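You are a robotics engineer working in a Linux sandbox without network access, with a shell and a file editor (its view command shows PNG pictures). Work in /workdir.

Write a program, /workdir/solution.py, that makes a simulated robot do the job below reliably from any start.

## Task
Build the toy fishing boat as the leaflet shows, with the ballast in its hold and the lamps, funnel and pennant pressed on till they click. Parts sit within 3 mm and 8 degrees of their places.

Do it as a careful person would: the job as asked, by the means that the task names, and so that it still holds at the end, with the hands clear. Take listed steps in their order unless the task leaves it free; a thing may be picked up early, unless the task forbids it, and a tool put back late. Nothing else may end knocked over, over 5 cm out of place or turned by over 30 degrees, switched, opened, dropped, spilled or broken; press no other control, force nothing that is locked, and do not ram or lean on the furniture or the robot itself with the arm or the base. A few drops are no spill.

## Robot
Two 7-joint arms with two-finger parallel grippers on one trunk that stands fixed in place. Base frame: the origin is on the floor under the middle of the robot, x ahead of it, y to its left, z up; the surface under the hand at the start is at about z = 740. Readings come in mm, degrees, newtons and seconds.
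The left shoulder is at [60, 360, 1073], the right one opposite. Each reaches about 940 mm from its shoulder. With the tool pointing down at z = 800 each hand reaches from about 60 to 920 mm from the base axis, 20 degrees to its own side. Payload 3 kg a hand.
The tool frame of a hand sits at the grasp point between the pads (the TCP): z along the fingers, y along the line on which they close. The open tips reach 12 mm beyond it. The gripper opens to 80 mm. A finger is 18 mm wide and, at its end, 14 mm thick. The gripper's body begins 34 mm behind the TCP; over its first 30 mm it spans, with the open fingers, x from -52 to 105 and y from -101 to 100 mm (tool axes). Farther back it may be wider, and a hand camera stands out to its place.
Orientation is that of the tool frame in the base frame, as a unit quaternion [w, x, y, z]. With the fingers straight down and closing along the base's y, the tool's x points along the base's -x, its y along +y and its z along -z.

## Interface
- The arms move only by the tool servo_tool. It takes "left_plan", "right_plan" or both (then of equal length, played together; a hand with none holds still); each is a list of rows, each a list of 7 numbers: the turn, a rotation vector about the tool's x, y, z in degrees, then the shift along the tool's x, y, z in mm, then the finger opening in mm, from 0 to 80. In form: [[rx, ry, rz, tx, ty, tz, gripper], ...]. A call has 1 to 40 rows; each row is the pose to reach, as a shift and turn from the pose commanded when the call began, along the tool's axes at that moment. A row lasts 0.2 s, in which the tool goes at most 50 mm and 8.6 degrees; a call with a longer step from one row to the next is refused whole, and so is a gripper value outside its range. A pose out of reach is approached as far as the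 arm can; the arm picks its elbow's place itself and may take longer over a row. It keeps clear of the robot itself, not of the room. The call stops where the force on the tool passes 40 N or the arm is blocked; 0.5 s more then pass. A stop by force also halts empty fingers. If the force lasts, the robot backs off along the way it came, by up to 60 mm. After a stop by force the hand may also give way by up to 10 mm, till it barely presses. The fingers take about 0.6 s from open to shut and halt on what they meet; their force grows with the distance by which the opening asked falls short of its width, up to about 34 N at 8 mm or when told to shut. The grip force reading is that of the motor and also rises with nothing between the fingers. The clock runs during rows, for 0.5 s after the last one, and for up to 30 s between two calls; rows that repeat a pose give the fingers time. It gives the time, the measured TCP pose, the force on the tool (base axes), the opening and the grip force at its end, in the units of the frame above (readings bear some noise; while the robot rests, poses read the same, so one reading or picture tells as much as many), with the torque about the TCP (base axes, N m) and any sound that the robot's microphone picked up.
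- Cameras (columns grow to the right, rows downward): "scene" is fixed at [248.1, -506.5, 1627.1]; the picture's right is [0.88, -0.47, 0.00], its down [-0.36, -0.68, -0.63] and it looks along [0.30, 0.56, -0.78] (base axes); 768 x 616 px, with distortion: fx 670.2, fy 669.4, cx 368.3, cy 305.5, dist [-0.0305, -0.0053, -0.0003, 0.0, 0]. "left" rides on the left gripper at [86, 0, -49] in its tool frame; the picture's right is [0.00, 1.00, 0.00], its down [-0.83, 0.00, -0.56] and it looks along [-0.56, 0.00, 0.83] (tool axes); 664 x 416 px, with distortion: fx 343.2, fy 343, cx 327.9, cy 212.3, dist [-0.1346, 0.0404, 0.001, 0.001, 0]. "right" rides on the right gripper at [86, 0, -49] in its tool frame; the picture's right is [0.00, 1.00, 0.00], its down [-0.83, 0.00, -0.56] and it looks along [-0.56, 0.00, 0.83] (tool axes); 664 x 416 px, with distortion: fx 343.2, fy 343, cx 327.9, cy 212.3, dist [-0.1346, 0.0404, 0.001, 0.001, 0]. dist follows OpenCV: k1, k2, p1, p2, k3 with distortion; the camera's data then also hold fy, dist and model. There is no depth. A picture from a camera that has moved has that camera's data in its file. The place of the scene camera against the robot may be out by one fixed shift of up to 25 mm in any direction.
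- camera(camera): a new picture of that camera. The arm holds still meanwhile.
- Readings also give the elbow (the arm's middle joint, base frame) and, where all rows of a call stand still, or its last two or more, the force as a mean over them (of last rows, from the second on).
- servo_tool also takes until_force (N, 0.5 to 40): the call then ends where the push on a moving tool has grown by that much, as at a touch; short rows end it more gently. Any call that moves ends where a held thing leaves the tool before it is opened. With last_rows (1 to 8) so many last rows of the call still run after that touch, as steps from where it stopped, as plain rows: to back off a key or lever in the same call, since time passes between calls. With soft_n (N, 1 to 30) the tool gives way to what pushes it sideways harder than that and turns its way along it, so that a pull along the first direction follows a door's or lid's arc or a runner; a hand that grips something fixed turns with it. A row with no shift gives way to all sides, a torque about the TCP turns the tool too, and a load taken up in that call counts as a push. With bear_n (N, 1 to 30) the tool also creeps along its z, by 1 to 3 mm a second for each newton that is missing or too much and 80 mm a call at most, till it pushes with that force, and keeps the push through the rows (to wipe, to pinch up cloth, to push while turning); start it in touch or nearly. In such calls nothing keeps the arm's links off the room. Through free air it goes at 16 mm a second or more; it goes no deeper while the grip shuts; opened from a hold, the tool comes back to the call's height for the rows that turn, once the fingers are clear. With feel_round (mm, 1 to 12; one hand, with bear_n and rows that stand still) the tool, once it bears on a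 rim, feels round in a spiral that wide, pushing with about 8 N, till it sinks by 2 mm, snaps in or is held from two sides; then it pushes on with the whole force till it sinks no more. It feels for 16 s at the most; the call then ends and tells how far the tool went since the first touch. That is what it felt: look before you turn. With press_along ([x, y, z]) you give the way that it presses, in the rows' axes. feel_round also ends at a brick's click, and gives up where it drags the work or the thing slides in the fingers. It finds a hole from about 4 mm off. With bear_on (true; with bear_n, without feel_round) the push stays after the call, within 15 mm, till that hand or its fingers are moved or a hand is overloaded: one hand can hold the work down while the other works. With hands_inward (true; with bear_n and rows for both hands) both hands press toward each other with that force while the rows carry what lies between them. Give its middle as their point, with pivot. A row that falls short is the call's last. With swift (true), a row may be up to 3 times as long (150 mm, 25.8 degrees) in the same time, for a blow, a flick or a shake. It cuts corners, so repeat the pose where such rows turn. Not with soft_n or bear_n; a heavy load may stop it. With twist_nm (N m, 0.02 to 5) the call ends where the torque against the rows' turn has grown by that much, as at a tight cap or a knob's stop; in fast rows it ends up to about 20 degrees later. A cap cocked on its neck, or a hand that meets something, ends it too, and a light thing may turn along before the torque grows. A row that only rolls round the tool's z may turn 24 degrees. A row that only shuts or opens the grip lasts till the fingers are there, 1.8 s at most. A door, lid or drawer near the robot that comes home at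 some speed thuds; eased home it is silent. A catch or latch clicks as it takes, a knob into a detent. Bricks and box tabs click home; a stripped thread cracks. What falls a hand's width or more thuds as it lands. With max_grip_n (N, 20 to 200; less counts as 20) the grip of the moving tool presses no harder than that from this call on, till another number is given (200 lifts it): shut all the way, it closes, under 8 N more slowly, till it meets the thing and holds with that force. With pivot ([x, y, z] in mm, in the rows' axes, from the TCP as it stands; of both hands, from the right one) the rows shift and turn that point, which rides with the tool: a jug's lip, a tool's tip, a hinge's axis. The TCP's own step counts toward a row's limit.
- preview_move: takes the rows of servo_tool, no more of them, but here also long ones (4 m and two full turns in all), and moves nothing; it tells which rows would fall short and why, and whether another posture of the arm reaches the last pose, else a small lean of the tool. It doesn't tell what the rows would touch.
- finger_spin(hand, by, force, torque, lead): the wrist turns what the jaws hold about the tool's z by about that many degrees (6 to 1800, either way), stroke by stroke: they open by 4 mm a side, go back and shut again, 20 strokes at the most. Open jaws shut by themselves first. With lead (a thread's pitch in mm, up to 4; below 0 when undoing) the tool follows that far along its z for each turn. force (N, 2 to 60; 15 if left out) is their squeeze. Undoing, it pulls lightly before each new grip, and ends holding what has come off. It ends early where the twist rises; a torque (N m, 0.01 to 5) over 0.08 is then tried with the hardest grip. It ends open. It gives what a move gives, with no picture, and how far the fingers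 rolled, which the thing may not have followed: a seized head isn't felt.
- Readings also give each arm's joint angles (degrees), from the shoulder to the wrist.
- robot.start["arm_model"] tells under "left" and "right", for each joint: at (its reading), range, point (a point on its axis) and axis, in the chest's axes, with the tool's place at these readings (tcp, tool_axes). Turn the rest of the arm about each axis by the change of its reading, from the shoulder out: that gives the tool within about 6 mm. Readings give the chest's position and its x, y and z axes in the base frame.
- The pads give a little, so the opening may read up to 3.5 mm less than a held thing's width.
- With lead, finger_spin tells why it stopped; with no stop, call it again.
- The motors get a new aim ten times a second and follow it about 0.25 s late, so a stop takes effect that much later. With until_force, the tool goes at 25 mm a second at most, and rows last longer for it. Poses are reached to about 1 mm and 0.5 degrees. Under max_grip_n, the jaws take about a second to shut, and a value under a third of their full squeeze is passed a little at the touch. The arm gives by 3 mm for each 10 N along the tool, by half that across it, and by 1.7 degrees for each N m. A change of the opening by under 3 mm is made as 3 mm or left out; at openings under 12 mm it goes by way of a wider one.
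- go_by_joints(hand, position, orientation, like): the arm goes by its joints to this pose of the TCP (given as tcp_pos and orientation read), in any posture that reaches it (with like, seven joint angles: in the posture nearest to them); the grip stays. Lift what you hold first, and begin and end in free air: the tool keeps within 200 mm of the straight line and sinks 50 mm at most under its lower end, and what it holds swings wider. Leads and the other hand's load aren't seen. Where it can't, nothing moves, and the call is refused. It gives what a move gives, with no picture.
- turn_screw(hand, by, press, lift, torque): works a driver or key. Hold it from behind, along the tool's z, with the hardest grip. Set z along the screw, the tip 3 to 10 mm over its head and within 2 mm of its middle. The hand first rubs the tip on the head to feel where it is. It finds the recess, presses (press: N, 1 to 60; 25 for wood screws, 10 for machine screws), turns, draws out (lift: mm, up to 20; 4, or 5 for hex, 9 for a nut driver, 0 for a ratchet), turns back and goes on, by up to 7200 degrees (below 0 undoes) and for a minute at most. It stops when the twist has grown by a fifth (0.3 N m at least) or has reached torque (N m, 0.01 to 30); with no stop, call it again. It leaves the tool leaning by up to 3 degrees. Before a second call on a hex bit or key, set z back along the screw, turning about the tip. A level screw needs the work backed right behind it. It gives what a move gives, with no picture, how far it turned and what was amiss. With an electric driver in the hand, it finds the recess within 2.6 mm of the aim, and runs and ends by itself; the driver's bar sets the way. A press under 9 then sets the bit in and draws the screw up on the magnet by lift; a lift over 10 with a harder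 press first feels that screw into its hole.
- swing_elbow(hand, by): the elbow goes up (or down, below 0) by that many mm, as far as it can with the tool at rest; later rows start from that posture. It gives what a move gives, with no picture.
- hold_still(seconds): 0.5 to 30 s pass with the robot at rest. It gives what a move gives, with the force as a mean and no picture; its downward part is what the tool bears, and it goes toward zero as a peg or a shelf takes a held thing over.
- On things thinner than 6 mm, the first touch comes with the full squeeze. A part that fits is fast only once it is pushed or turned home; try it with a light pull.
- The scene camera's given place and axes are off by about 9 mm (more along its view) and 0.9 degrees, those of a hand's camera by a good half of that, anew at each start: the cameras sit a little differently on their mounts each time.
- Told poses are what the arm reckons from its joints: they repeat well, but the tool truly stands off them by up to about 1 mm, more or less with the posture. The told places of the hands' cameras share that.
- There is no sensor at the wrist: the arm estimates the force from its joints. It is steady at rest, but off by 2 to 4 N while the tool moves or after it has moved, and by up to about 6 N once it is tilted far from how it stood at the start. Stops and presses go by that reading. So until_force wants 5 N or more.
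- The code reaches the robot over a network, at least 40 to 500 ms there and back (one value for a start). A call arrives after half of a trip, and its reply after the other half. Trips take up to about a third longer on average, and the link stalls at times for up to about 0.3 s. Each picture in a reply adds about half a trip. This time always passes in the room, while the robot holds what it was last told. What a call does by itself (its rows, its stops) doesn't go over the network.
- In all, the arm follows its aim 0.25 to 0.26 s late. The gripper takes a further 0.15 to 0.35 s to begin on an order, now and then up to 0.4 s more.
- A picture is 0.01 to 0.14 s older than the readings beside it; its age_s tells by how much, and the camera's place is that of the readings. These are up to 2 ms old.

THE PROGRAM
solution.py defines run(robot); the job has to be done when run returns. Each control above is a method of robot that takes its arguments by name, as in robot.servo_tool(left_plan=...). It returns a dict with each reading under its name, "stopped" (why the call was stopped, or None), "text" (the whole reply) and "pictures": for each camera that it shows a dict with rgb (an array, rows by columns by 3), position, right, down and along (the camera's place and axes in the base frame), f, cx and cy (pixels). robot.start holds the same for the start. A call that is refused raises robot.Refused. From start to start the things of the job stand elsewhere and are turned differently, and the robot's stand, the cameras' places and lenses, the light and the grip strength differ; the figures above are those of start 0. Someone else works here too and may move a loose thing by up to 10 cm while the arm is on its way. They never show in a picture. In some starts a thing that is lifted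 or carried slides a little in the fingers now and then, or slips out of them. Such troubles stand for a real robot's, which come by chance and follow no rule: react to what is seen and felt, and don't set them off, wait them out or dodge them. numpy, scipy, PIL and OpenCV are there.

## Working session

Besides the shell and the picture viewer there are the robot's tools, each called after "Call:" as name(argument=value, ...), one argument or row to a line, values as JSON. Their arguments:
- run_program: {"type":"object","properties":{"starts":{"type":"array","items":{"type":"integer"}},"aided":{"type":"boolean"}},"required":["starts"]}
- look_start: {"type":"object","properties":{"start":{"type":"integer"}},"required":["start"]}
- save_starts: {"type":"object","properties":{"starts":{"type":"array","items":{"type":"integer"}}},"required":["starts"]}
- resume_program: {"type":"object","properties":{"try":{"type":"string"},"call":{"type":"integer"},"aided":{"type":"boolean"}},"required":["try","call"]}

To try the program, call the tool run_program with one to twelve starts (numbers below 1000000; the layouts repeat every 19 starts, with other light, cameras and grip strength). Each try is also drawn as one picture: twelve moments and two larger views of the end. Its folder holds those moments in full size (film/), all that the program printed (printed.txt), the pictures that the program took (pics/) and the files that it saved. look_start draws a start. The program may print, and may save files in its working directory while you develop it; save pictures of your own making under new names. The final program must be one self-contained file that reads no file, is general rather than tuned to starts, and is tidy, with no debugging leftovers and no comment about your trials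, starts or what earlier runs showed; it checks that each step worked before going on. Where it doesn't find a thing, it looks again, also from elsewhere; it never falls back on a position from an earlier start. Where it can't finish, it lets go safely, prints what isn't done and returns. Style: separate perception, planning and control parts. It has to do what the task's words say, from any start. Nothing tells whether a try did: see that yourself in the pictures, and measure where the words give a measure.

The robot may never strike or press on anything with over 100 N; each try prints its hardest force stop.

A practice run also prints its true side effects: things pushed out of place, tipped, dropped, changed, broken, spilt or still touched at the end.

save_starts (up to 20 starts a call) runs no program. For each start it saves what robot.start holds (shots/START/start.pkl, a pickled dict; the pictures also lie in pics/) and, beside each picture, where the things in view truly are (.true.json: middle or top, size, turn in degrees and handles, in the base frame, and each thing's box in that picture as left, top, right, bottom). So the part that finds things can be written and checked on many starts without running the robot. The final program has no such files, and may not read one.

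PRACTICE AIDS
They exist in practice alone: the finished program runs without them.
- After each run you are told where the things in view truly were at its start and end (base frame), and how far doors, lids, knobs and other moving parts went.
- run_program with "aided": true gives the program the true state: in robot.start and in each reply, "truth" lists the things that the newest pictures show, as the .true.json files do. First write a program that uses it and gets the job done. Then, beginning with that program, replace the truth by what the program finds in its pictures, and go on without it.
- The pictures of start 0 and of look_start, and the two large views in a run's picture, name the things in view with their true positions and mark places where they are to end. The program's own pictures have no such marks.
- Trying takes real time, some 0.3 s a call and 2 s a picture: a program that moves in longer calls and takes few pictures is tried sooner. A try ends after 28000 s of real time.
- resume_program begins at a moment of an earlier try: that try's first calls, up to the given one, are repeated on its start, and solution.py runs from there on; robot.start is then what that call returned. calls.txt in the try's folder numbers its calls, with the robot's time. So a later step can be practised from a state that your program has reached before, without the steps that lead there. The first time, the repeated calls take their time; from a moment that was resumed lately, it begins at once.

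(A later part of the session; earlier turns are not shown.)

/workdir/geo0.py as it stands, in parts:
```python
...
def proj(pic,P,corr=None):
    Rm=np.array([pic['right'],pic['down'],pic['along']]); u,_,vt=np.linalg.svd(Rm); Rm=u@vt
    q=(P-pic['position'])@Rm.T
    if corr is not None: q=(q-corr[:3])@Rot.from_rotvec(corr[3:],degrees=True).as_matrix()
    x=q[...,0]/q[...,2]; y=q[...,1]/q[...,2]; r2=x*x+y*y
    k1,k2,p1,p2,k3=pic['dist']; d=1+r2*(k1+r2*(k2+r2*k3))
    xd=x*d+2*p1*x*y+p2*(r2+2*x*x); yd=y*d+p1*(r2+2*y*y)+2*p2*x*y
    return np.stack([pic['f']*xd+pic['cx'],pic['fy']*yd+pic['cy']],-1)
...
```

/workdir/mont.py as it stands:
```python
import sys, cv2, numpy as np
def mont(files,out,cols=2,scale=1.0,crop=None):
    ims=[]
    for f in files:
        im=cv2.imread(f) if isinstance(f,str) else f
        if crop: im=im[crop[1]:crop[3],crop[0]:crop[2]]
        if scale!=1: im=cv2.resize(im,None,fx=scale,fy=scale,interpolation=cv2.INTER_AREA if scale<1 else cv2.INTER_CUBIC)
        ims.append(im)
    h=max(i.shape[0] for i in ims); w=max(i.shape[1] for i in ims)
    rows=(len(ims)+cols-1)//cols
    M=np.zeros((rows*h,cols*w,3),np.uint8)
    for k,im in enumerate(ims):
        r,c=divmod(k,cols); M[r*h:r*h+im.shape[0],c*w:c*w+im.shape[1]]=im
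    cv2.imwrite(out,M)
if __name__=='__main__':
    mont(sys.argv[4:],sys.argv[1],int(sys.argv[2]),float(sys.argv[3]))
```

View /workdir/v/a.png

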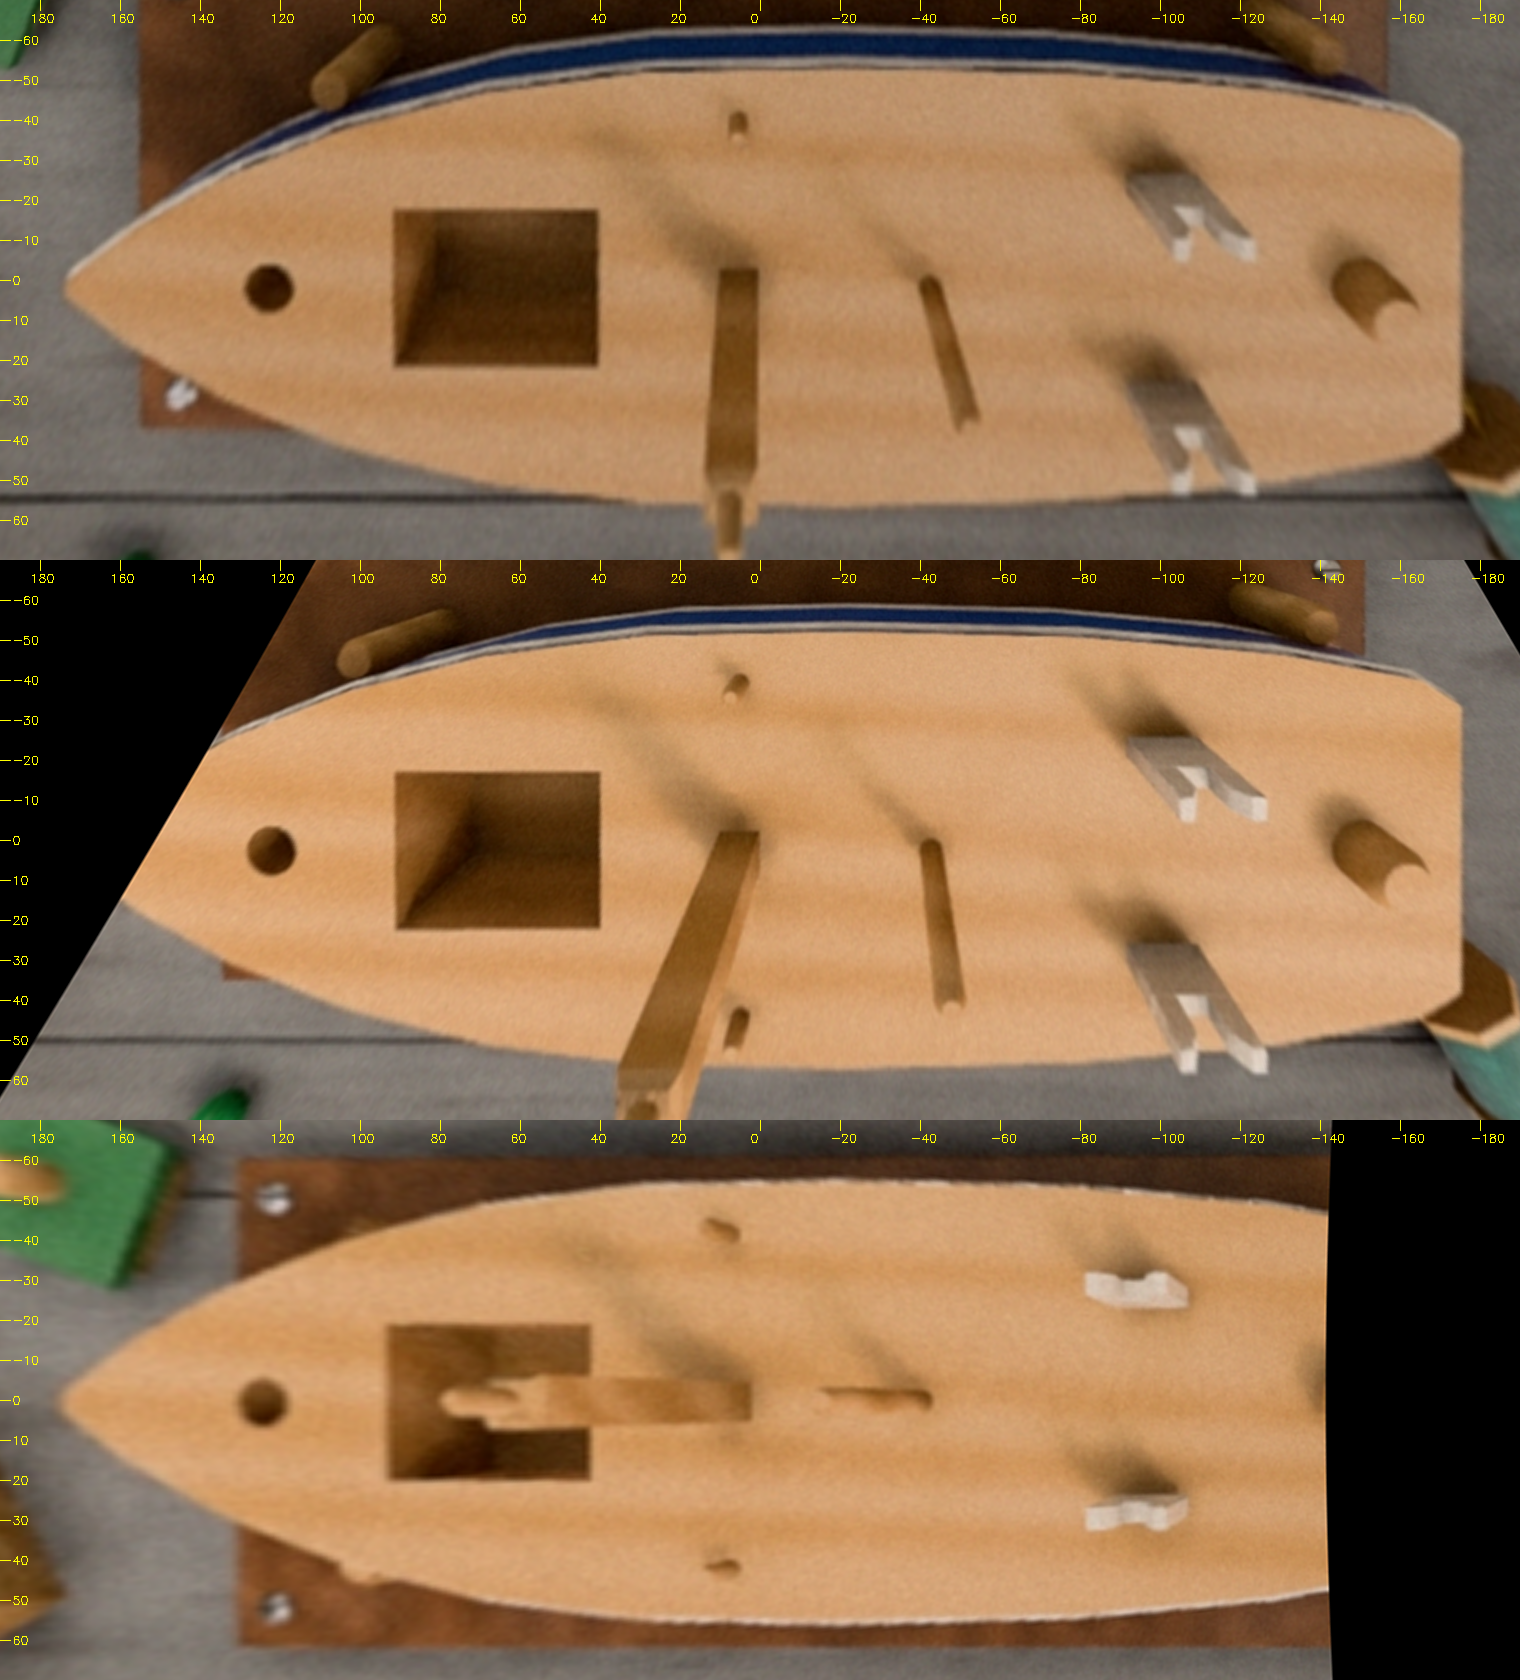

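View /workdir/v/b.png

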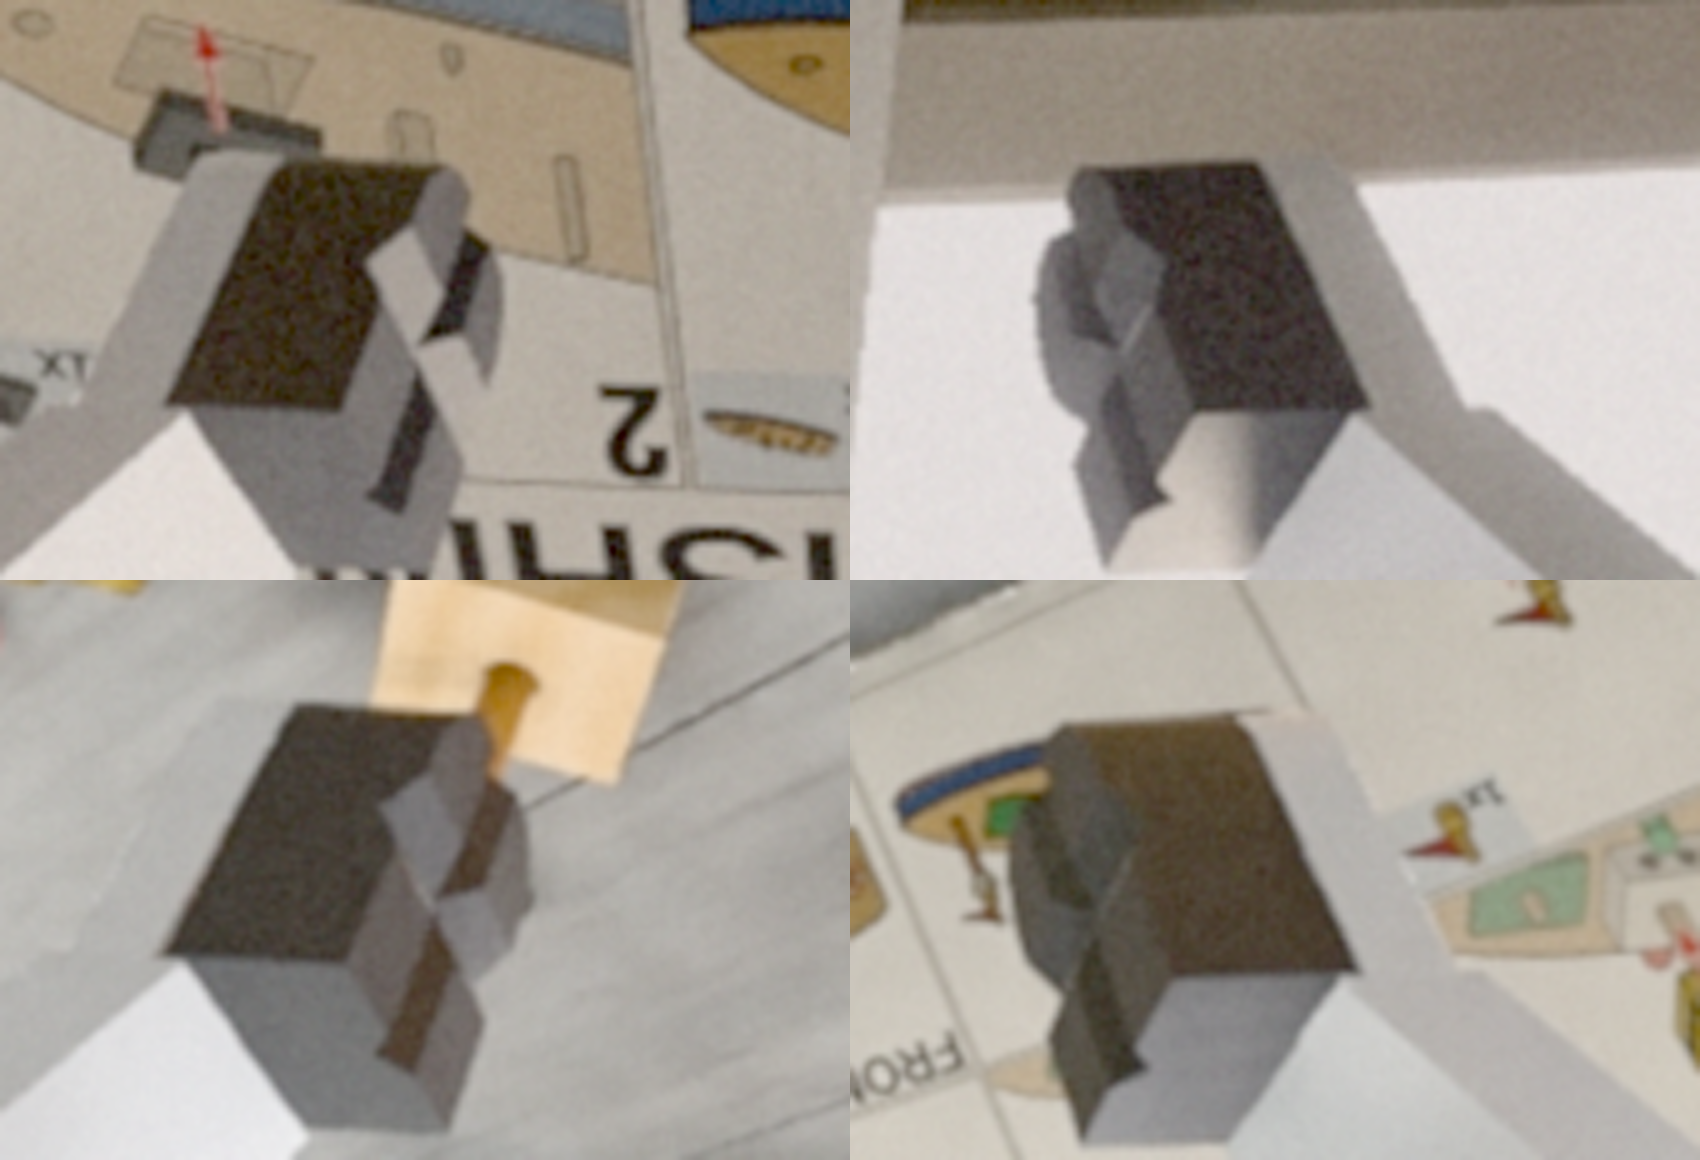

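```bash
mkdir -p /workdir/dev; cd /workdir; cat > fit0.py <<'E'
import cv2,pickle,numpy as np
from scipy.spatial.transform import Rotation as Rot
def pose(p=(0,0,0),R=None):
    T=np.eye(4); T[:3,3]=p
    if R is not None: T[:3,:3]=R
    return T
def rot(ax,a): return Rot.from_euler(ax,a,degrees=True).as_matrix()
def twist(v): return pose(v[:3],Rot.from_rotvec(v[3:6],degrees=True).as_matrix())
def app(T,P): return P@T[:3,:3].T+T[:3,3]
inv=np.linalg.inv
def unit(v): return v/np.maximum(np.linalg.norm(v,axis=-1,keepdims=True),1e-9)
class View:
    def __init__(s,pic):
        s.pic=pic; s.rgb=pic['rgb'].astype(np.float32)
        u,_,vt=np.linalg.svd(np.array([pic['right'],pic['down'],pic['along']]).T)
        s.told=pose(pic['position'],u@vt); s.h,s.w=s.rgb.shape[:2]
        s.sm=cv2.GaussianBlur(s.rgb,(0,0),0.6)
    def proj(s,q):
        pic=s.pic
        z=np.maximum(q[...,2],1); x=q[...,0]/z; y=q[...,1]/z; r2=x*x+y*y
        k1,k2,p1,p2,k3=pic['dist']; d=1+r2*(k1+r2*(k2+r2*k3))
        xd=x*d+2*p1*x*y+p2*(r2+2*x*x); yd=y*d+p1*(r2+2*y*y)+2*p2*x*y
        return np.stack([pic['f']*xd+pic['cx'],pic['fy']*yd+pic['cy']],-1)
def samp(img,uv):
    uv=uv.astype(np.float32)
    return cv2.remap(img,uv[...,0],uv[...,1],cv2.INTER_CUBIC,borderMode=cv2.BORDER_REPLICATE)
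class Model:
    def __init__(s,sp=2.0): s.E=[]; s.solids=[]; s.sp=sp; s.names=[]
    def seg(s,a,b,na,nb,crease,name):
        L=np.linalg.norm(b-a)
        if L<1e-6: return
        n=max(1,int(round(L/s.sp+0.123))); t=(np.arange(n)+.5)/n
        if name not in s.names: s.names.append(name)
        for k in t: s.E.append(np.r_[a+(b-a)*k,(b-a)/L,na,nb,crease,s.names.index(name)])
    def loft(s,rings,name='',T=None,occ=True,edges=True,skip=()):
        R=np.array(rings,float)
        if T is not None: R=app(T,R)
        K,n,_=R.shape; R2=np.roll(R,-1,1)
        N=unit(np.cross(R2[1:]-R[:-1],R[1:]-R2[:-1]))
        up=unit(np.cross(R[0]-R[0].mean(0),R2[0]-R[0].mean(0)).sum(0))
        if occ:
            nn=np.vstack([N.reshape(-1,3),-up,up]); pp=np.vstack([R[:-1].reshape(-1,3),R[0,0],R[-1,0]])
            s.solids.append(np.c_[nn,(nn*pp).sum(1)])
        if not edges: return
        for k in range(K):
            if k in skip: continue
            for i in range(n):
                na=N[k-1,i] if k else -up; nb=N[k,i] if k<K-1 else up
                s.seg(R[k,i],R2[k,i],na,nb,na@nb<0.6,f'{name}.r{k}')
        for k in range(K-1):
            for i in range(n): s.seg(R[k,i],R[k+1,i],N[k,i-1],N[k,i],N[k,i-1]@N[k,i]<0.6,f'{name}.s{k}')
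    def mark(s,ring,nrm,name):
        ring=np.array(ring,float); nrm=np.array(nrm,float)
        if nrm.ndim==1: nrm=np.tile(nrm,(len(ring),1))
        for a,b,n in zip(ring,np.roll(ring,-1,0),nrm): s.seg(a,b,n,n,True,name)
    def done(s):
        E=np.array(s.E); s.P,s.Tn,s.na,s.nb=E[:,:3],E[:,3:6],E[:,6:9],E[:,9:12]; s.crease=E[:,12]>0; s.id=E[:,13].astype(int); return s
    def visible(s,eye):
        d=unit(eye-s.P); a=(d*s.na).sum(1); b=(d*s.nb).sum(1)
        v=np.where(s.crease,np.maximum(a,b)>0.1,a*b<0)
        i=np.where(v)[0]; return i[~hidden(s.solids,eye,s.P[i])]
def hidden(solids,eye,P,shrink=0.1):
    out=np.zeros(len(P),bool)
    for pl in solids:
        e=pl[:,:3]@eye-pl[:,3]+shrink; p=P@pl[:,:3].T-pl[:,3]+shrink
        with np.errstate(divide='ignore',invalid='ignore'): t=e/(e-p)
        tin=np.where((e>0)&(p<=0),t,0).max(1); tout=np.where((e<=0)&(p>0),t,1).min(1)
        out|=(tin<tout)&~((e>0)&(p>0)).any(1)
    return out
def circ(r,z,c=(0,0),n=32,ph=0):
    a=(np.arange(n)+ph)*2*np.pi/n; return np.c_[c[0]+r*np.cos(a),c[1]+r*np.sin(a),np.full(n,z)]
def rect(w,d,z,c=(0,0)): return np.array([[c[0]+i*w/2,c[1]+j*d/2,z] for i,j in((1,-1),(1,1),(-1,1),(-1,-1))])
def lathe(prof,c=(0,0),n=32): return [circ(r,z,c,n) for r,z in prof]
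def search(view,uv,nrm,R):
    o=np.arange(-R-1,R+1.01,0.5); tan=nrm[:,::-1]*[1,-1]
    pr=sum(samp(view.sm,uv[:,None]+nrm[:,None]*o[None,:,None]+k*tan[:,None]) for k in(-1,0,1))/3
    g=np.linalg.norm(pr[:,2:]-pr[:,:-2],axis=2); o=o[1:-1]
    pk=(g[:,1:-1]>=g[:,:-2])&(g[:,1:-1]>g[:,2:])
    sc=np.where(pk,g[:,1:-1]/(g[:,1:-1]+15)*np.exp(-0.5*(o[1:-1]/(0.7*R))**2),0)
    k=sc.argmax(1)+1; i=np.arange(len(uv))
    a,b,c=g[i,k-1],g[i,k],g[i,k+1]; d=0.5*(a-c)/np.minimum(a-2*b+c,-1e-6)
    ok=(sc.max(1)>0)&(b>6)
    return o[k]+0.5*np.clip(d,-.5,.5),np.where(ok,b/(b+15),0)
def fingermask(uv): return ~((uv[:,1]>322)&(((uv[:,0]>30)&(uv[:,0]<215))|((uv[:,0]>445)&(uv[:,0]<640))))
def solve(views,build,Tof,x0,sig,ranges=(6,4,3,2,2,1.5,1.5),nd=0,mask=fingermask,verbose=True):
    """x[:nd] are dims for build; Tof(x,i) model->camera"""
    x=np.array(x0,float); x0=x.copy(); sig=np.array(sig,float)
    for R in ranges:
        m=build(x[:nd]); obs=[]
        for i,v in enumerate(views):
            T=Tof(x,i); idx=m.visible(inv(T)[:3,3]); q=app(T,m.P[idx]); uv=v.proj(q)
            ok=(q[:,2]>20)&(uv[:,0]>8)&(uv[:,0]<v.w-8)&(uv[:,1]>8)&(uv[:,1]<v.h-8)&(np.hypot(q[:,0],q[:,1])<1.5*q[:,2])&mask(uv)
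            idx=idx[ok]; uv=uv[ok]
            if not len(idx): obs.append((idx,np.zeros((0,2)),np.zeros((0,2)),np.zeros(0))); continue
            t=unit(v.proj(app(T,m.P[idx]+0.1*m.Tn[idx]))-uv); n=t[:,::-1]*[1,-1]
            off,w=search(v,uv,n,R); obs.append((idx,uv+n*off[:,None],n,w))
        def res(x,m): return np.concatenate([((v.proj(app(Tof(x,i),m.P[o[0]]))-o[1])*o[2]).sum(1) for i,(v,o) in enumerate(zip(views,obs))])
        r=res(x,m); J=np.zeros((len(r),len(x))); w0=np.concatenate([o[3] for o in obs])
        for k in range(len(x)):
            y=x.copy(); y[k]+=1e-4
            mm=build(y[:nd]) if k<nd else m
            if len(mm.P)!=len(m.P): y[k]-=2e-4; mm=build(y[:nd])
            J[:,k]=(res(y,mm)-r)/(y[k]-x[k])
        d=np.zeros(len(x))
        for it in range(6):
            rr=r+J@d; w=w0/(1+(rr/(0.25*R))**2)**2
            H=J.T@(J*w[:,None])+np.diag(1/sig**2); d=-np.linalg.solve(H,J.T@(w*r)+(x-x0)/sig**2)
        x+=d
    rr=r+J@d
    if verbose: print('n',len(rr),'inl',np.mean((np.abs(rr)<0.7)&(w0>0)).round(2),'med',np.median(np.abs(rr[w0>0])).round(3))
    return x,np.sqrt(np.diag(inv(H))),obs,rr
def overlay(v,m,T,scale=3,crop=None,col=(0,255,255),gam=1.0,pad=15):
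    idx=m.visible(inv(T)[:3,3]); q=app(T,m.P[idx]); uv=v.proj(q[(q[:,2]>20)&(np.hypot(q[:,0],q[:,1])<1.5*q[:,2])])
    if crop is None: crop=(int(max(0,uv[:,0].min()-pad)),int(max(0,uv[:,1].min()-pad)),int(min(v.w,uv[:,0].max()+pad)),int(min(v.h,uv[:,1].max()+pad)))
    im=v.rgb[crop[1]:crop[3],crop[0]:crop[2],::-1]; im=(255*(im/255)**gam).astype(np.uint8)
    im=cv2.resize(im,None,fx=scale,fy=scale,interpolation=cv2.INTER_CUBIC)
    for p in (uv-crop[:2]+.5)*scale-.5: cv2.circle(im,(int(p[0]*16),int(p[1]*16)),14,col,-1,cv2.LINE_AA,4)
    return im
E
cat > hull0.py <<'E'
from fit0 import *
from mont import mont
S=pickle.load(open('runs/005_start0/shots.pkl','rb'))
ids=list(range(17))+list(range(56,64)); V=[View(S[i]['pic']) for i in ids]; side=[S[i]['side']=='right' for i in ids]
XS=[165,150,135,120,105,90,70,50,30,5,-20,-50,-75,-100,-130,-163]
W0=[7,17,26,32,38,44,49,52,54.5,54.8,55,54.5,54,52,48.5,43]
names=['w%d'%x for x in XS]+'bow stern sternw holdx holdl holdw mastx mastr'.split()
d0=W0+[175,-175,35,68,51.2,39.2,124,6.1]
def build(d):
    m=Model(3.0); w=d[:len(XS)]; bow,st,sw,hx,hl,hw,mx,mr=d[len(XS):]
    o=[(bow,0)]+list(zip(XS,w))+[(st,sw)]; o=o+[(x,-y) for x,y in o[:0:-1]]
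    m.mark([(x,y,0) for x,y in o],(0,0,1),'outline')
    m.mark(rect(hl,hw,0,(hx,0)),(0,0,1),'hold'); m.mark(circ(mr,0,(mx,0),24),(0,0,1),'mast')
    m.loft([rect(12,12,0,(7,0)),rect(12,12,66,(7,0))],edges=False)
    return m.done()
nd=len(d0)
def Tof(x,i):
    h=x[nd:nd+4]; c=x[nd+4+6*side[i]:nd+10+6*side[i]]; e=x[nd+16+6*i:nd+22+6*i]
    return inv(pose(e[:3])@V[i].told@twist(np.r_[0,0,0,e[3:]])@twist(c))@pose(h[:3],rot('z',h[3]))
if __name__=='__main__':
  x0=np.r_[d0,610,100,798,-90,np.zeros(12+6*len(V))]
  sig=np.r_[np.full(nd,1e-3),2,2,1,1,[4,4,4,.5,.5,.5]*2,[.05,.05,.05,.01,.01,.01]*len(V)]
  x,sd,_,_=solve(V,build,Tof,x0,sig,(10,8,6,4),nd)
  print(x[nd:nd+16].round(2))
  sig=np.r_[np.full(nd,1.),2,2,1,1,[4,4,4,.5,.5,.5]*2,[.1,.1,.1,.02,.02,.02]*len(V)]; sig[len(XS)+1]=0.001
  x,sd,_,_=solve(V,build,Tof,x,sig,(4,3,2,2,1.5),nd)
  print(dict(zip(names,x[:nd].round(2).tolist()))); print(x[nd:nd+16].round(2)); print(sd[nd:nd+16].round(2)); print(x[nd+16:].reshape(-1,6).round(2))
  pickle.dump((x,[Tof(x,i) for i in range(len(V))],[x[nd+4:nd+10],x[nd+10:nd+16]]),open('dev/hull0.pkl','wb'))
  mont([overlay(V[i],build(x[:nd]),Tof(x,i),2.8,(0,0,664,416)) for i in (8,)],'v/a.png',1)
E
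time python3 hull0.py
```

```text
n 7285 inl 0.5 med 0.664
[ 6.1044e+02  1.0007e+02  7.9829e+02 -8.9770e+01  1.7000e-01  1.9000e-01
  8.0000e-01  1.1000e-01 -2.0000e-02 -0.0000e+00  3.1000e-01 -4.8000e-01
  2.7400e+00 -3.1000e-01  7.5000e-01 -4.9000e-01]
n 7348 inl 0.77 med 0.29
{'w165': 9.52, 'w150': 19.31, 'w135': 27.82, 'w120': 33.9, 'w105': 39.86, 'w90': 43.85, 'w70': 49.01, 'w50': 51.54, 'w30': 54.07, 'w5': 54.6, 'w-20': 55.15, 'w-50': 54.39, 'w-75': 53.86, 'w-100': 52.02, 'w-130': 49.17, 'w-163': 43.23, 'bow': 175.73, 'stern': -175.0, 'sternw': 36.46, 'holdx': 67.12, 'holdl': 51.35, 'holdw': 39.34, 'mastx': 123.94, 'mastr': 5.85}
[ 6.1028e+02  9.9610e+01  7.9822e+02 -8.9900e+01  4.0000e-01 -1.5200e+00
 -3.2000e-01 -1.8000e-01 -1.0000e-01 -4.0000e-02  1.8900e+00 -1.7000e-01
  1.3600e+00 -2.0000e-01  4.1000e-01 -4.6000e-01]
[0.04 0.14 0.94 0.03 0.13 0.54 0.8  0.03 0.03 0.03 0.28 0.59 0.81 0.05
 0.06 0.03]
[[-0.01  0.01 -0.03  0.01  0.    0.  ]
 [ 0.04 -0.02 -0.01 -0.    0.01 -0.  ]
 [ 0.08 -0.   -0.05  0.02  0.    0.  ]
 [ 0.02 -0.03 -0.02 -0.   -0.    0.  ]
 [ 0.03  0.01  0.04 -0.01 -0.    0.  ]
 [ 0.08  0.01 -0.03  0.   -0.01 -0.  ]
 [-0.   -0.02 -0.04  0.01 -0.    0.  ]
 [-0.04 -0.03 -0.03  0.01 -0.    0.  ]
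 [-0.15  0.02 -0.05  0.02  0.   -0.  ]
 [ 0.   -0.02  0.01 -0.   -0.    0.  ]
 [ 0.09  0.01  0.03 -0.01 -0.    0.  ]
 [ 0.02 -0.05  0.02 -0.01  0.01 -0.  ]
 [ 0.06 -0.02  0.07 -0.01  0.01 -0.  ]
 [-0.03 -0.06  0.09 -0.01 -0.   -0.01]
 [ 0.16  0.03 -0.03  0.    0.02  0.01]
 [ 0.04 -0.01  0.    0.   -0.   -0.  ]
 [ 0.12  0.    0.04 -0.   -0.01 -0.  ]
 [-0.04 -0.03 -0.01  0.01 -0.   -0.  ]
 [-0.07  0.   -0.    0.01 -0.    0.01]
 [-0.1   0.   -0.03  0.02 -0.01  0.  ]
 [-0.03  0.05 -0.01  0.    0.01 -0.01]
 [-0.04  0.04  0.   -0.01  0.01  0.  ]
 [-0.13  0.06  0.09 -0.03  0.   -0.01]
 [-0.04  0.05  0.01 -0.01  0.    0.  ]
 [-0.06 -0.02 -0.05  0.01 -0.   -0.  ]]
real	0m8.898s
user	0m10.046s
sys	0m0.413s
```

View /workdir/v/a.png

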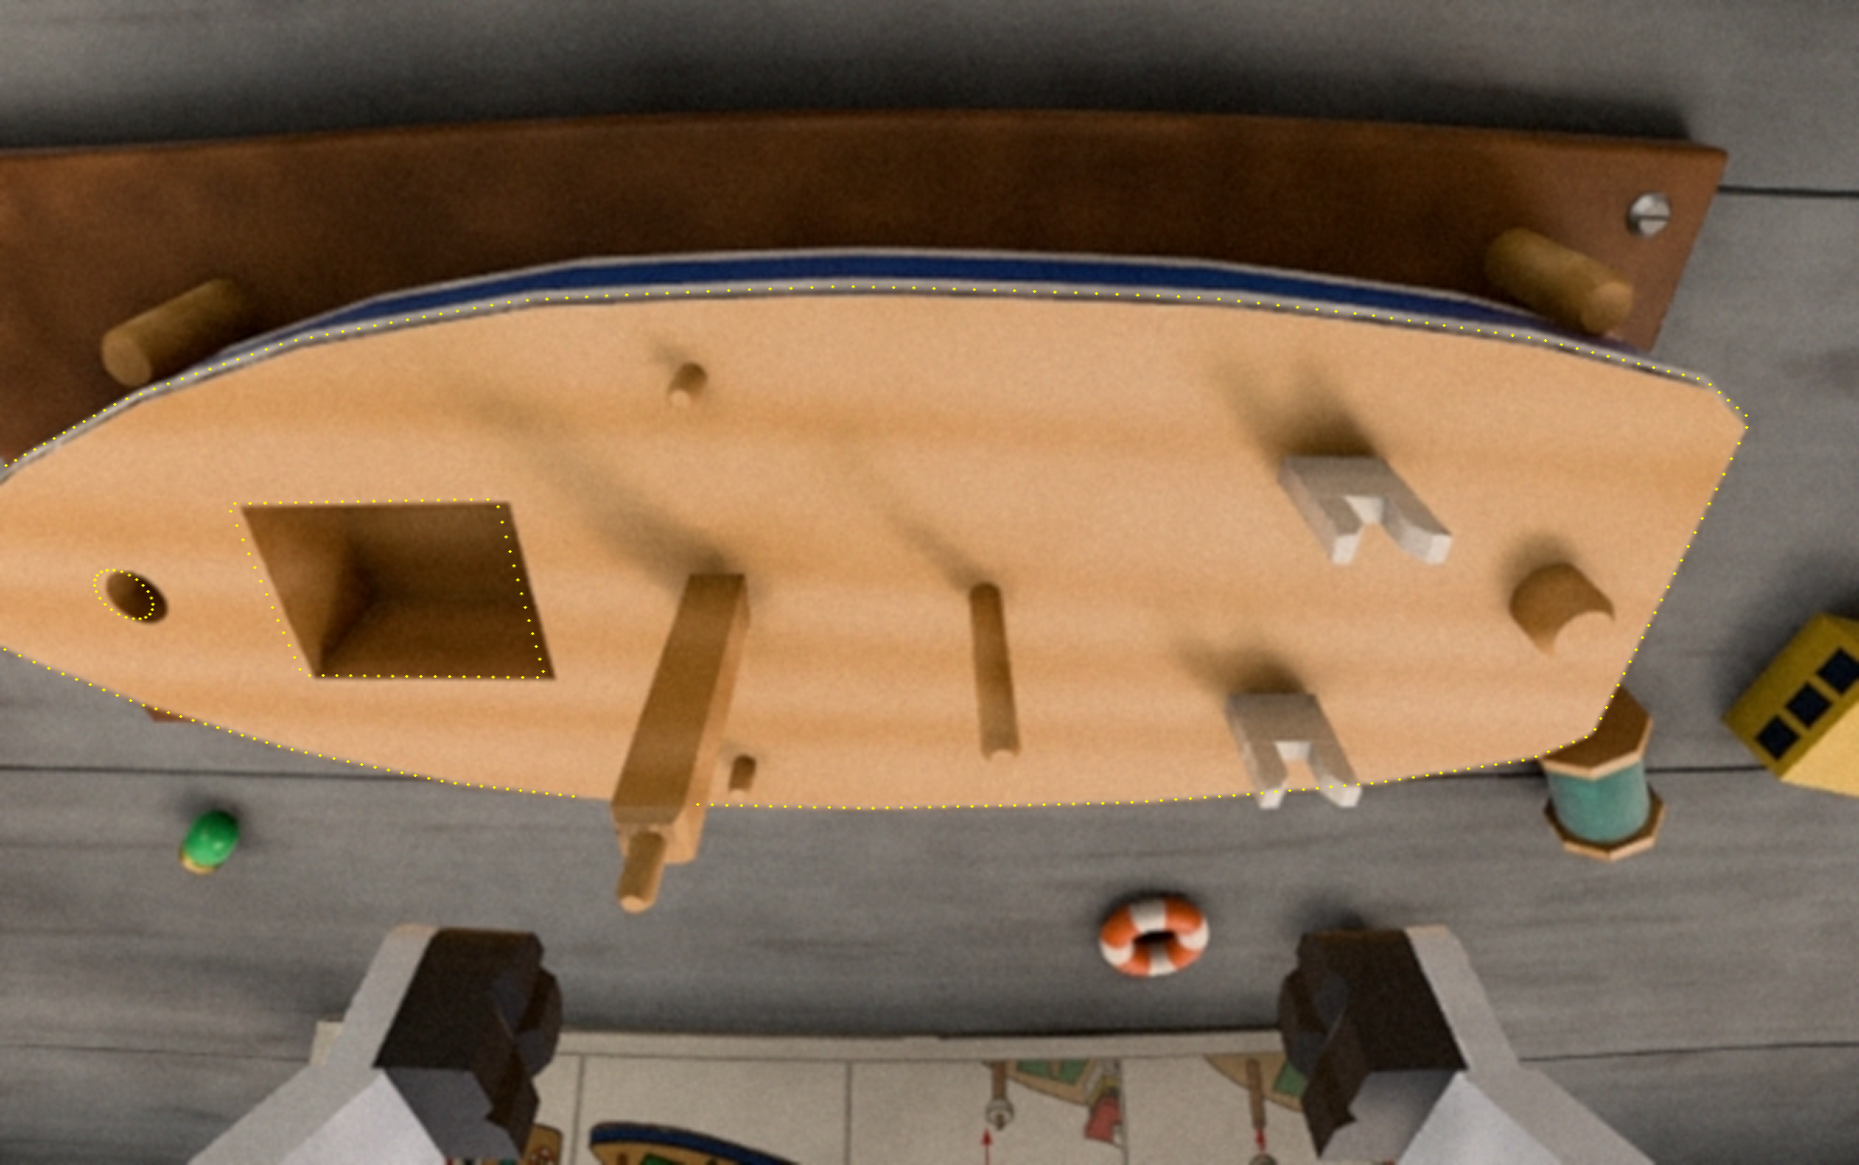

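```bash
cd /workdir; python3 - <<'E'
import re
s=open('fit0.py').read()
s=s.replace("""        s.sm=cv2.GaussianBlur(s.rgb,(0,0),0.6)
""","""        s.sm=cv2.GaussianBlur(255*(s.rgb/255)**GAM,(0,0),0.6)
        wood=s.sm[...,0]-s.sm[...,2]; s.wood=np.dstack([np.maximum(wood,0.15*s.sm[...,0])]*3)
""").replace("inv=np.linalg.inv","inv=np.linalg.inv\nimport os\nGAM=float(os.environ.get('GAM',1))\nnp.set_printoptions(suppress=True,linewidth=200)")
s=s.replace("def search(view,uv,nrm,R):","def search(view,uv,nrm,R,wood=None):")
s=s.replace("    g=np.linalg.norm(pr[:,2:]-pr[:,:-2],axis=2); o=o[1:-1]","""    if wood is not None:
        pw=sum(samp(view.wood,uv[:,None]+nrm[:,None]*o[None,:,None]+k*tan[:,None]) for k in(-1,0,1))/3
        pr[wood]=pw[wood]
    g=np.linalg.norm(pr[:,2:]-pr[:,:-2],axis=2); o=o[1:-1]""")
s=s.replace("off,w=search(v,uv,n,R)","off,w=search(v,uv,n,R,(m.id[idx]==m.names.index('outline')) if 'outline' in m.names else None)")
open('fit0.py','w').write(s)
s=open('hull0.py').read()
s=s.replace("(10,8,6,4)","(12,10,8,8,6,6,4)").replace("175,-175,35,68,51.2,39.2,124,6.1","175,-175,35,66.5,51.2,39.2,123.5,6.1").replace("; print(x[nd+16:].reshape(-1,6).round(2))","; print(x[nd+16:].reshape(-1,6).std(0).round(2))")
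s=s.replace("[.1,.1,.1,.02,.02,.02]","[.2,.2,.2,.05,.05,.05]")
open('hull0.py','w').write(s)
E
GAM=2.2 python3 hull0.py; python3 hull0.py
```

```text
n 7314 inl 0.63 med 0.485
[610.23 100.14 798.36 -89.91   0.32  -2.48  -2.23  -0.27  -0.11  -0.02   2.32  -1.84   1.69  -0.53   0.46  -0.41]
n 7330 inl 0.87 med 0.173
{'w165': 9.5, 'w150': 19.2, 'w135': 27.59, 'w120': 33.68, 'w105': 39.64, 'w90': 43.63, 'w70': 48.78, 'w50': 51.35, 'w30': 53.88, 'w5': 54.39, 'w-20': 54.93, 'w-50': 54.17, 'w-75': 53.66, 'w-100': 51.76, 'w-130': 48.88, 'w-163': 42.79, 'bow': 175.58, 'stern': -175.0, 'sternw': 36.13, 'holdx': 66.42, 'holdl': 51.74, 'holdw': 39.78, 'mastx': 123.23, 'mastr': 6.27}
[610.19  99.98 798.35 -89.97   0.24  -2.75  -1.94  -0.34  -0.1    0.01   2.09  -0.76   1.7   -0.3    0.47  -0.36]
[0.07 0.16 0.94 0.05 0.16 0.55 0.8  0.03 0.04 0.05 0.35 0.62 0.82 0.07 0.07 0.05]
[0.12 0.1  0.1  0.03 0.02 0.01]
n 7332 inl 0.63 med 0.452
[610.13 100.1  798.28 -89.91   0.43  -2.02  -2.46  -0.14  -0.13  -0.03   2.98  -1.21   1.36  -0.38   0.31  -0.48]
n 7345 inl 0.89 med 0.192
{'w165': 9.55, 'w150': 19.32, 'w135': 27.69, 'w120': 33.73, 'w105': 39.74, 'w90': 43.71, 'w70': 48.86, 'w50': 51.36, 'w30': 53.85, 'w5': 54.35, 'w-20': 54.88, 'w-50': 54.08, 'w-75': 53.59, 'w-100': 51.67, 'w-130': 48.86, 'w-163': 42.86, 'bow': 175.64, 'stern': -175.0, 'sternw': 36.09, 'holdx': 66.49, 'holdl': 51.41, 'holdw': 39.35, 'mastx': 123.33, 'mastr': 6.01}
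[610.12  99.94 798.28 -89.88   0.38  -1.86  -2.05  -0.11  -0.13  -0.06   2.77  -0.     2.25  -0.17   0.35  -0.46]
[0.07 0.16 0.94 0.05 0.17 0.55 0.8  0.04 0.04 0.05 0.36 0.64 0.83 0.07 0.07 0.05]
[0.12 0.11 0.08 0.04 0.02 0.01]
```

View /workdir/v/a.png

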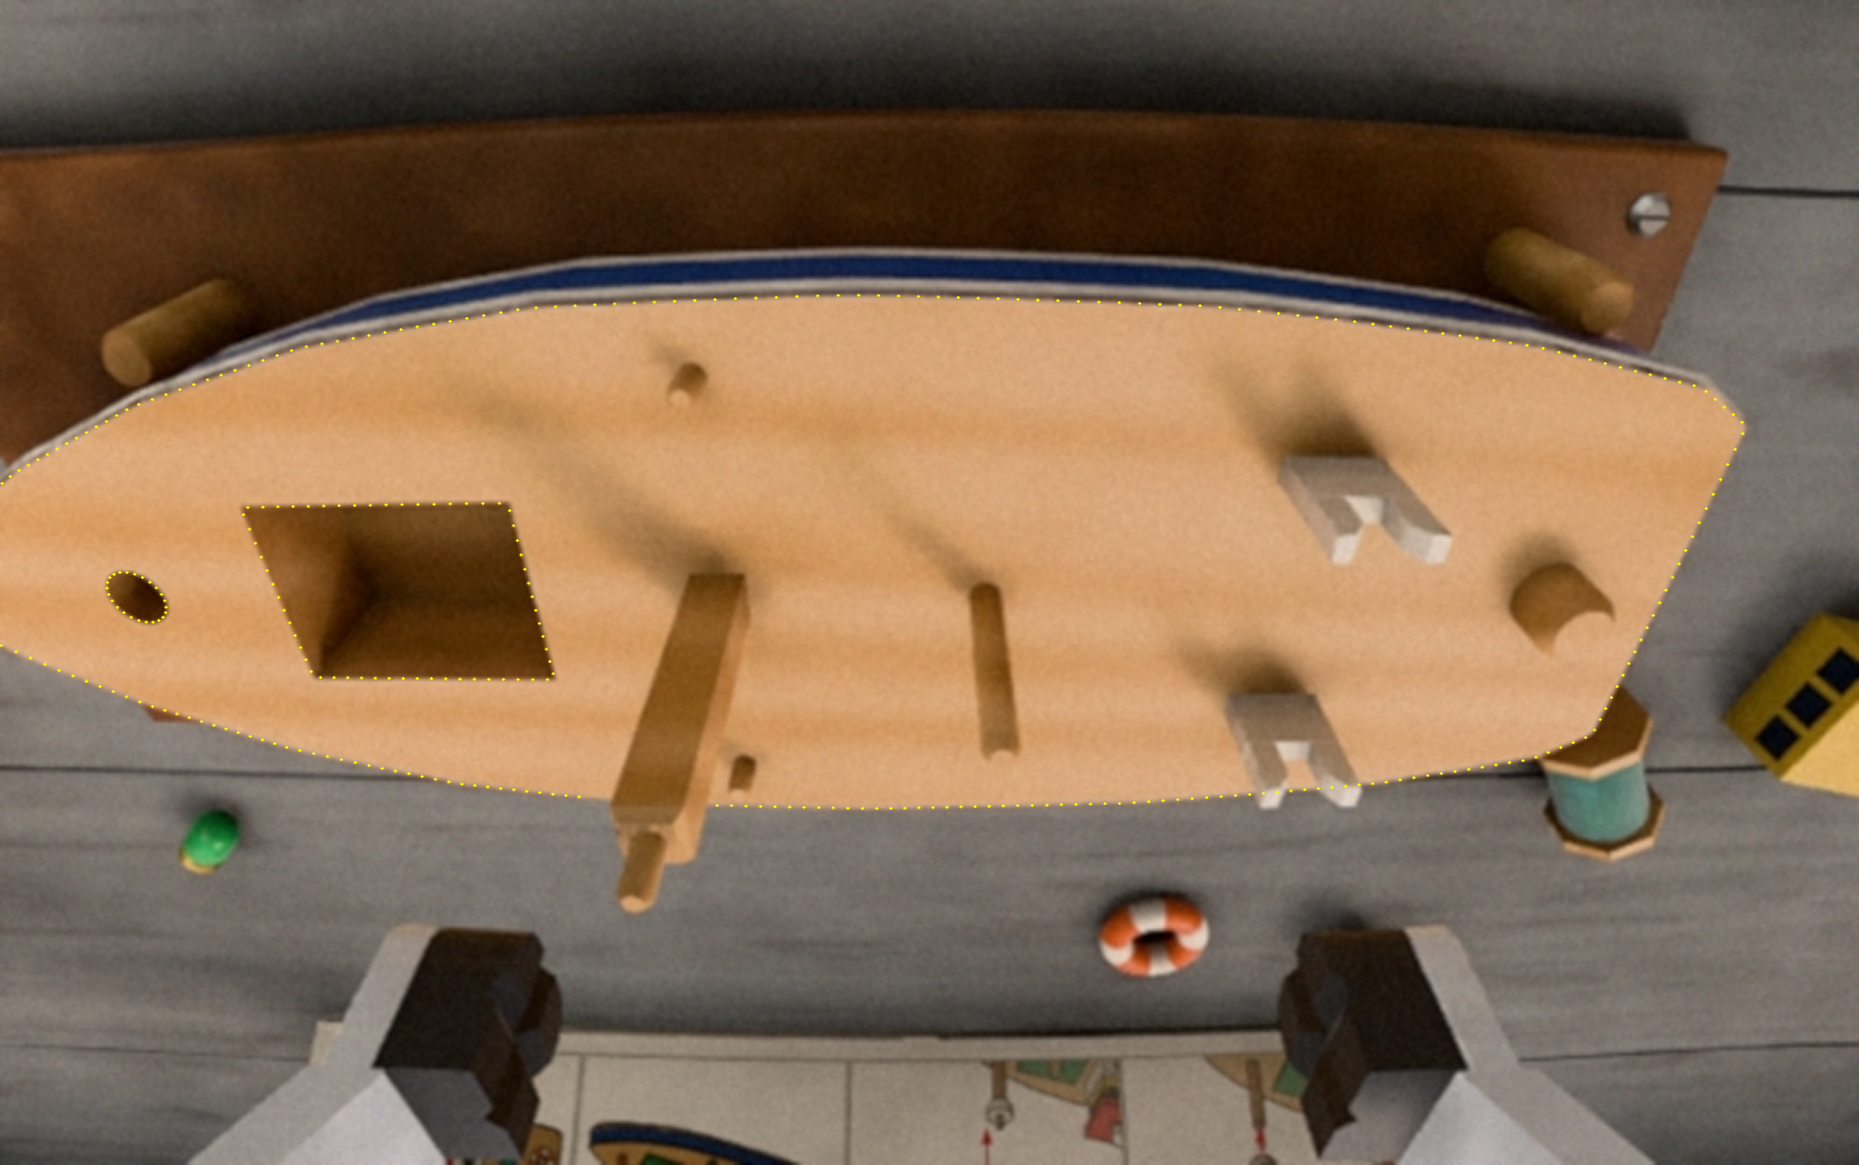

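```bash
cd /workdir; python3 - <<'E'
s=open('fit0.py').read()
s=s.replace("os.environ.get('GAM',1)","os.environ.get('GAM',2.2)")
s=s.replace("    g=np.linalg.norm(pr[:,2:]-pr[:,:-2],axis=2); o=o[1:-1]\n","    g=np.linalg.norm(pr[:,2:]-pr[:,:-2],axis=2); o=o[1:-1]\n    lum=np.abs(pr[:,1:-1]).max(2); gs=g/((lum+3)/255)**0.545/2.2\n")
s=s.replace("g[:,1:-1]/(g[:,1:-1]+15)*np.exp","gs[:,1:-1]/(gs[:,1:-1]+15)*np.exp").replace("    ok=(sc.max(1)>0)&(b>6)","    b=gs[i,k]; ok=(sc.max(1)>0)&(b>5)")
open('fit0.py','w').write(s)
E
cat > hull1.py <<'E'
from fit0 import *
from mont import mont
S=pickle.load(open('runs/005_start0/shots.pkl','rb'))
ids=list(range(17))+list(range(56,64)); V=[View(S[i]['pic']) for i in ids]; side=[S[i]['side']=='right' for i in ids]
D=dict(bow=175.5,x1=158,w1=14.5,x2=135,w2=27.6,x3=105,w3=39.7,x4=70,w4=48.8,x5=30,w5=53.9,x6=-20,w6=55,x7=-75,w7=53.7,x8=-130,w8=48.9,x9=-163,w9=42.8,st=-175,sw=36,
 hx=66.5,hl=51.8,hw=39.8,mx=123.3,mr=6.3, px=6,pw=10,ph=54,pc=1.0,tr=2.2,th=67,qx=-41.5,qr=2.7,qh=37,lx=6.3,ly=41.5,lr=2.1,lh=8,bx=-149,br=6.5,bh=13,
 fx=-99,fy=26.5,ft=4,fw=16,fh=22,fs=2.8,fv=4.8,fb=14,fk=19)
names=list(D); d0=list(D.values())
def build(d):
    p=type('P',(),dict(zip(names,d))); m=Model(2.5)
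    o=[(p.bow,0)]+[(getattr(p,f'x{i}'),getattr(p,f'w{i}')) for i in range(1,10)]+[(p.st,p.sw)]; o=o+[(x,-y) for x,y in o[:0:-1]]
    m.mark([(x,y,0) for x,y in o],(0,0,1),'outline')
    m.mark(rect(p.hl,p.hw,0,(p.hx,0)),(0,0,1),'hold'); m.mark(circ(p.mr,0,(p.mx,0),24),(0,0,1),'mast')
    m.sp=1.5
    m.loft([rect(p.pw,p.pw,0,(p.px,0)),rect(p.pw,p.pw,p.ph,(p.px,0))],'post')
    m.loft(lathe([(p.tr,p.ph),(p.tr,p.th)],(p.px,0),16),'tip')
    m.loft(lathe([(p.qr,0),(p.qr,p.qh)],(p.qx,0),16),'q')
    for sg in(1,-1):
        m.loft(lathe([(p.lr,0),(p.lr,p.lh)],(p.lx,sg*p.ly),16),'l')
        for y,n in((sg*p.fy-p.ft/2,-1),(sg*p.fy+p.ft/2,1)):
            h=[(p.fw/2,0),(p.fw/2,p.fh),(p.fv,p.fh),(p.fs,p.fk),(p.fs,p.fb)]; h+=[(-a,b) for a,b in h[::-1]]
            m.mark([(p.fx+a,y,b) for a,b in h],(0,n,0),'fork')
    m.loft(lathe([(p.br,0),(p.br,p.bh)],(p.bx,0),24),'b')
    return m.done()
nd=len(d0)
def Tof(x,i):
    h=x[nd:nd+4]; c=x[nd+4+6*side[i]:nd+10+6*side[i]]; e=x[nd+16+6*i:nd+22+6*i]
    return inv(pose(e[:3])@V[i].told@twist(np.r_[0,0,0,e[3:]])@twist(c))@pose(h[:3],rot('z',h[3]))
if __name__=='__main__':
  x=pickle.load(open('dev/hull0.pkl','rb'))[0]; x=np.r_[d0,x[24:]]; x[nd+2]=798
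  sig=np.r_[np.full(nd,1.),2,2,.001,1,[4,4,4,.5,.5,.5]*2,[.2,.2,.2,.05,.05,.05]*len(V)]; sig[names.index('st')]=0.001
  x,sd,_,_=solve(V,build,Tof,x,sig,(4,3,3,2,2,2,1.5,1.5),nd)
  print(dict(zip(names,x[:nd].round(2).tolist()))); print(x[nd:nd+16].round(2)); print(x[nd+16:].reshape(-1,6).std(0).round(2))
  pickle.dump((x,[Tof(x,i) for i in range(len(V))],[x[nd+4:nd+10],x[nd+10:nd+16]]),open('dev/hull1.pkl','wb'))
  m=build(x[:nd])
  mont([overlay(V[i],m,Tof(x,i),4,c) for i,c in ((7,(220,120,440,330)),(8,(200,120,420,330)),(9,(360,120,580,330)),(16,(220,120,440,330)))],'v/a.png',2)
E
time python3 hull1.py
```

```text
n 19163 inl 0.81 med 0.158
{'bow': 176.79, 'x1': 158.19, 'w1': 14.59, 'x2': 134.87, 'w2': 27.83, 'x3': 104.91, 'w3': 39.8, 'x4': 69.97, 'w4': 48.82, 'x5': 29.84, 'w5': 53.87, 'x6': -19.94, 'w6': 54.85, 'x7': -75.74, 'w7': 53.64, 'x8': -129.59, 'w8': 49.0, 'x9': -164.01, 'w9': 42.56, 'st': -175.0, 'sw': 36.22, 'hx': 66.69, 'hl': 51.82, 'hw': 39.8, 'mx': 123.58, 'mr': 6.28, 'px': 5.77, 'pw': 10.03, 'ph': 56.19, 'pc': 1.0, 'tr': 2.47, 'th': 66.99, 'qx': -42.18, 'qr': 2.99, 'qh': 37.18, 'lx': 5.81, 'ly': 41.97, 'lr': 2.53, 'lh': 6.47, 'bx': -150.14, 'br': 7.52, 'bh': 14.38, 'fx': -100.19, 'fy': 25.95, 'ft': 4.71, 'fw': 17.79, 'fh': 25.26, 'fs': 3.49, 'fv': 5.38, 'fb': 13.76, 'fk': 20.02}
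[610.18 100.04 798.   -89.93   0.03  -2.52  -1.9   -0.24  -0.06  -0.     2.65   0.23   1.68  -0.13   0.35  -0.41]
[0.18 0.22 0.1  0.05 0.03 0.01]
real	0m32.336s
user	0m34.543s
sys	0m0.604s
```

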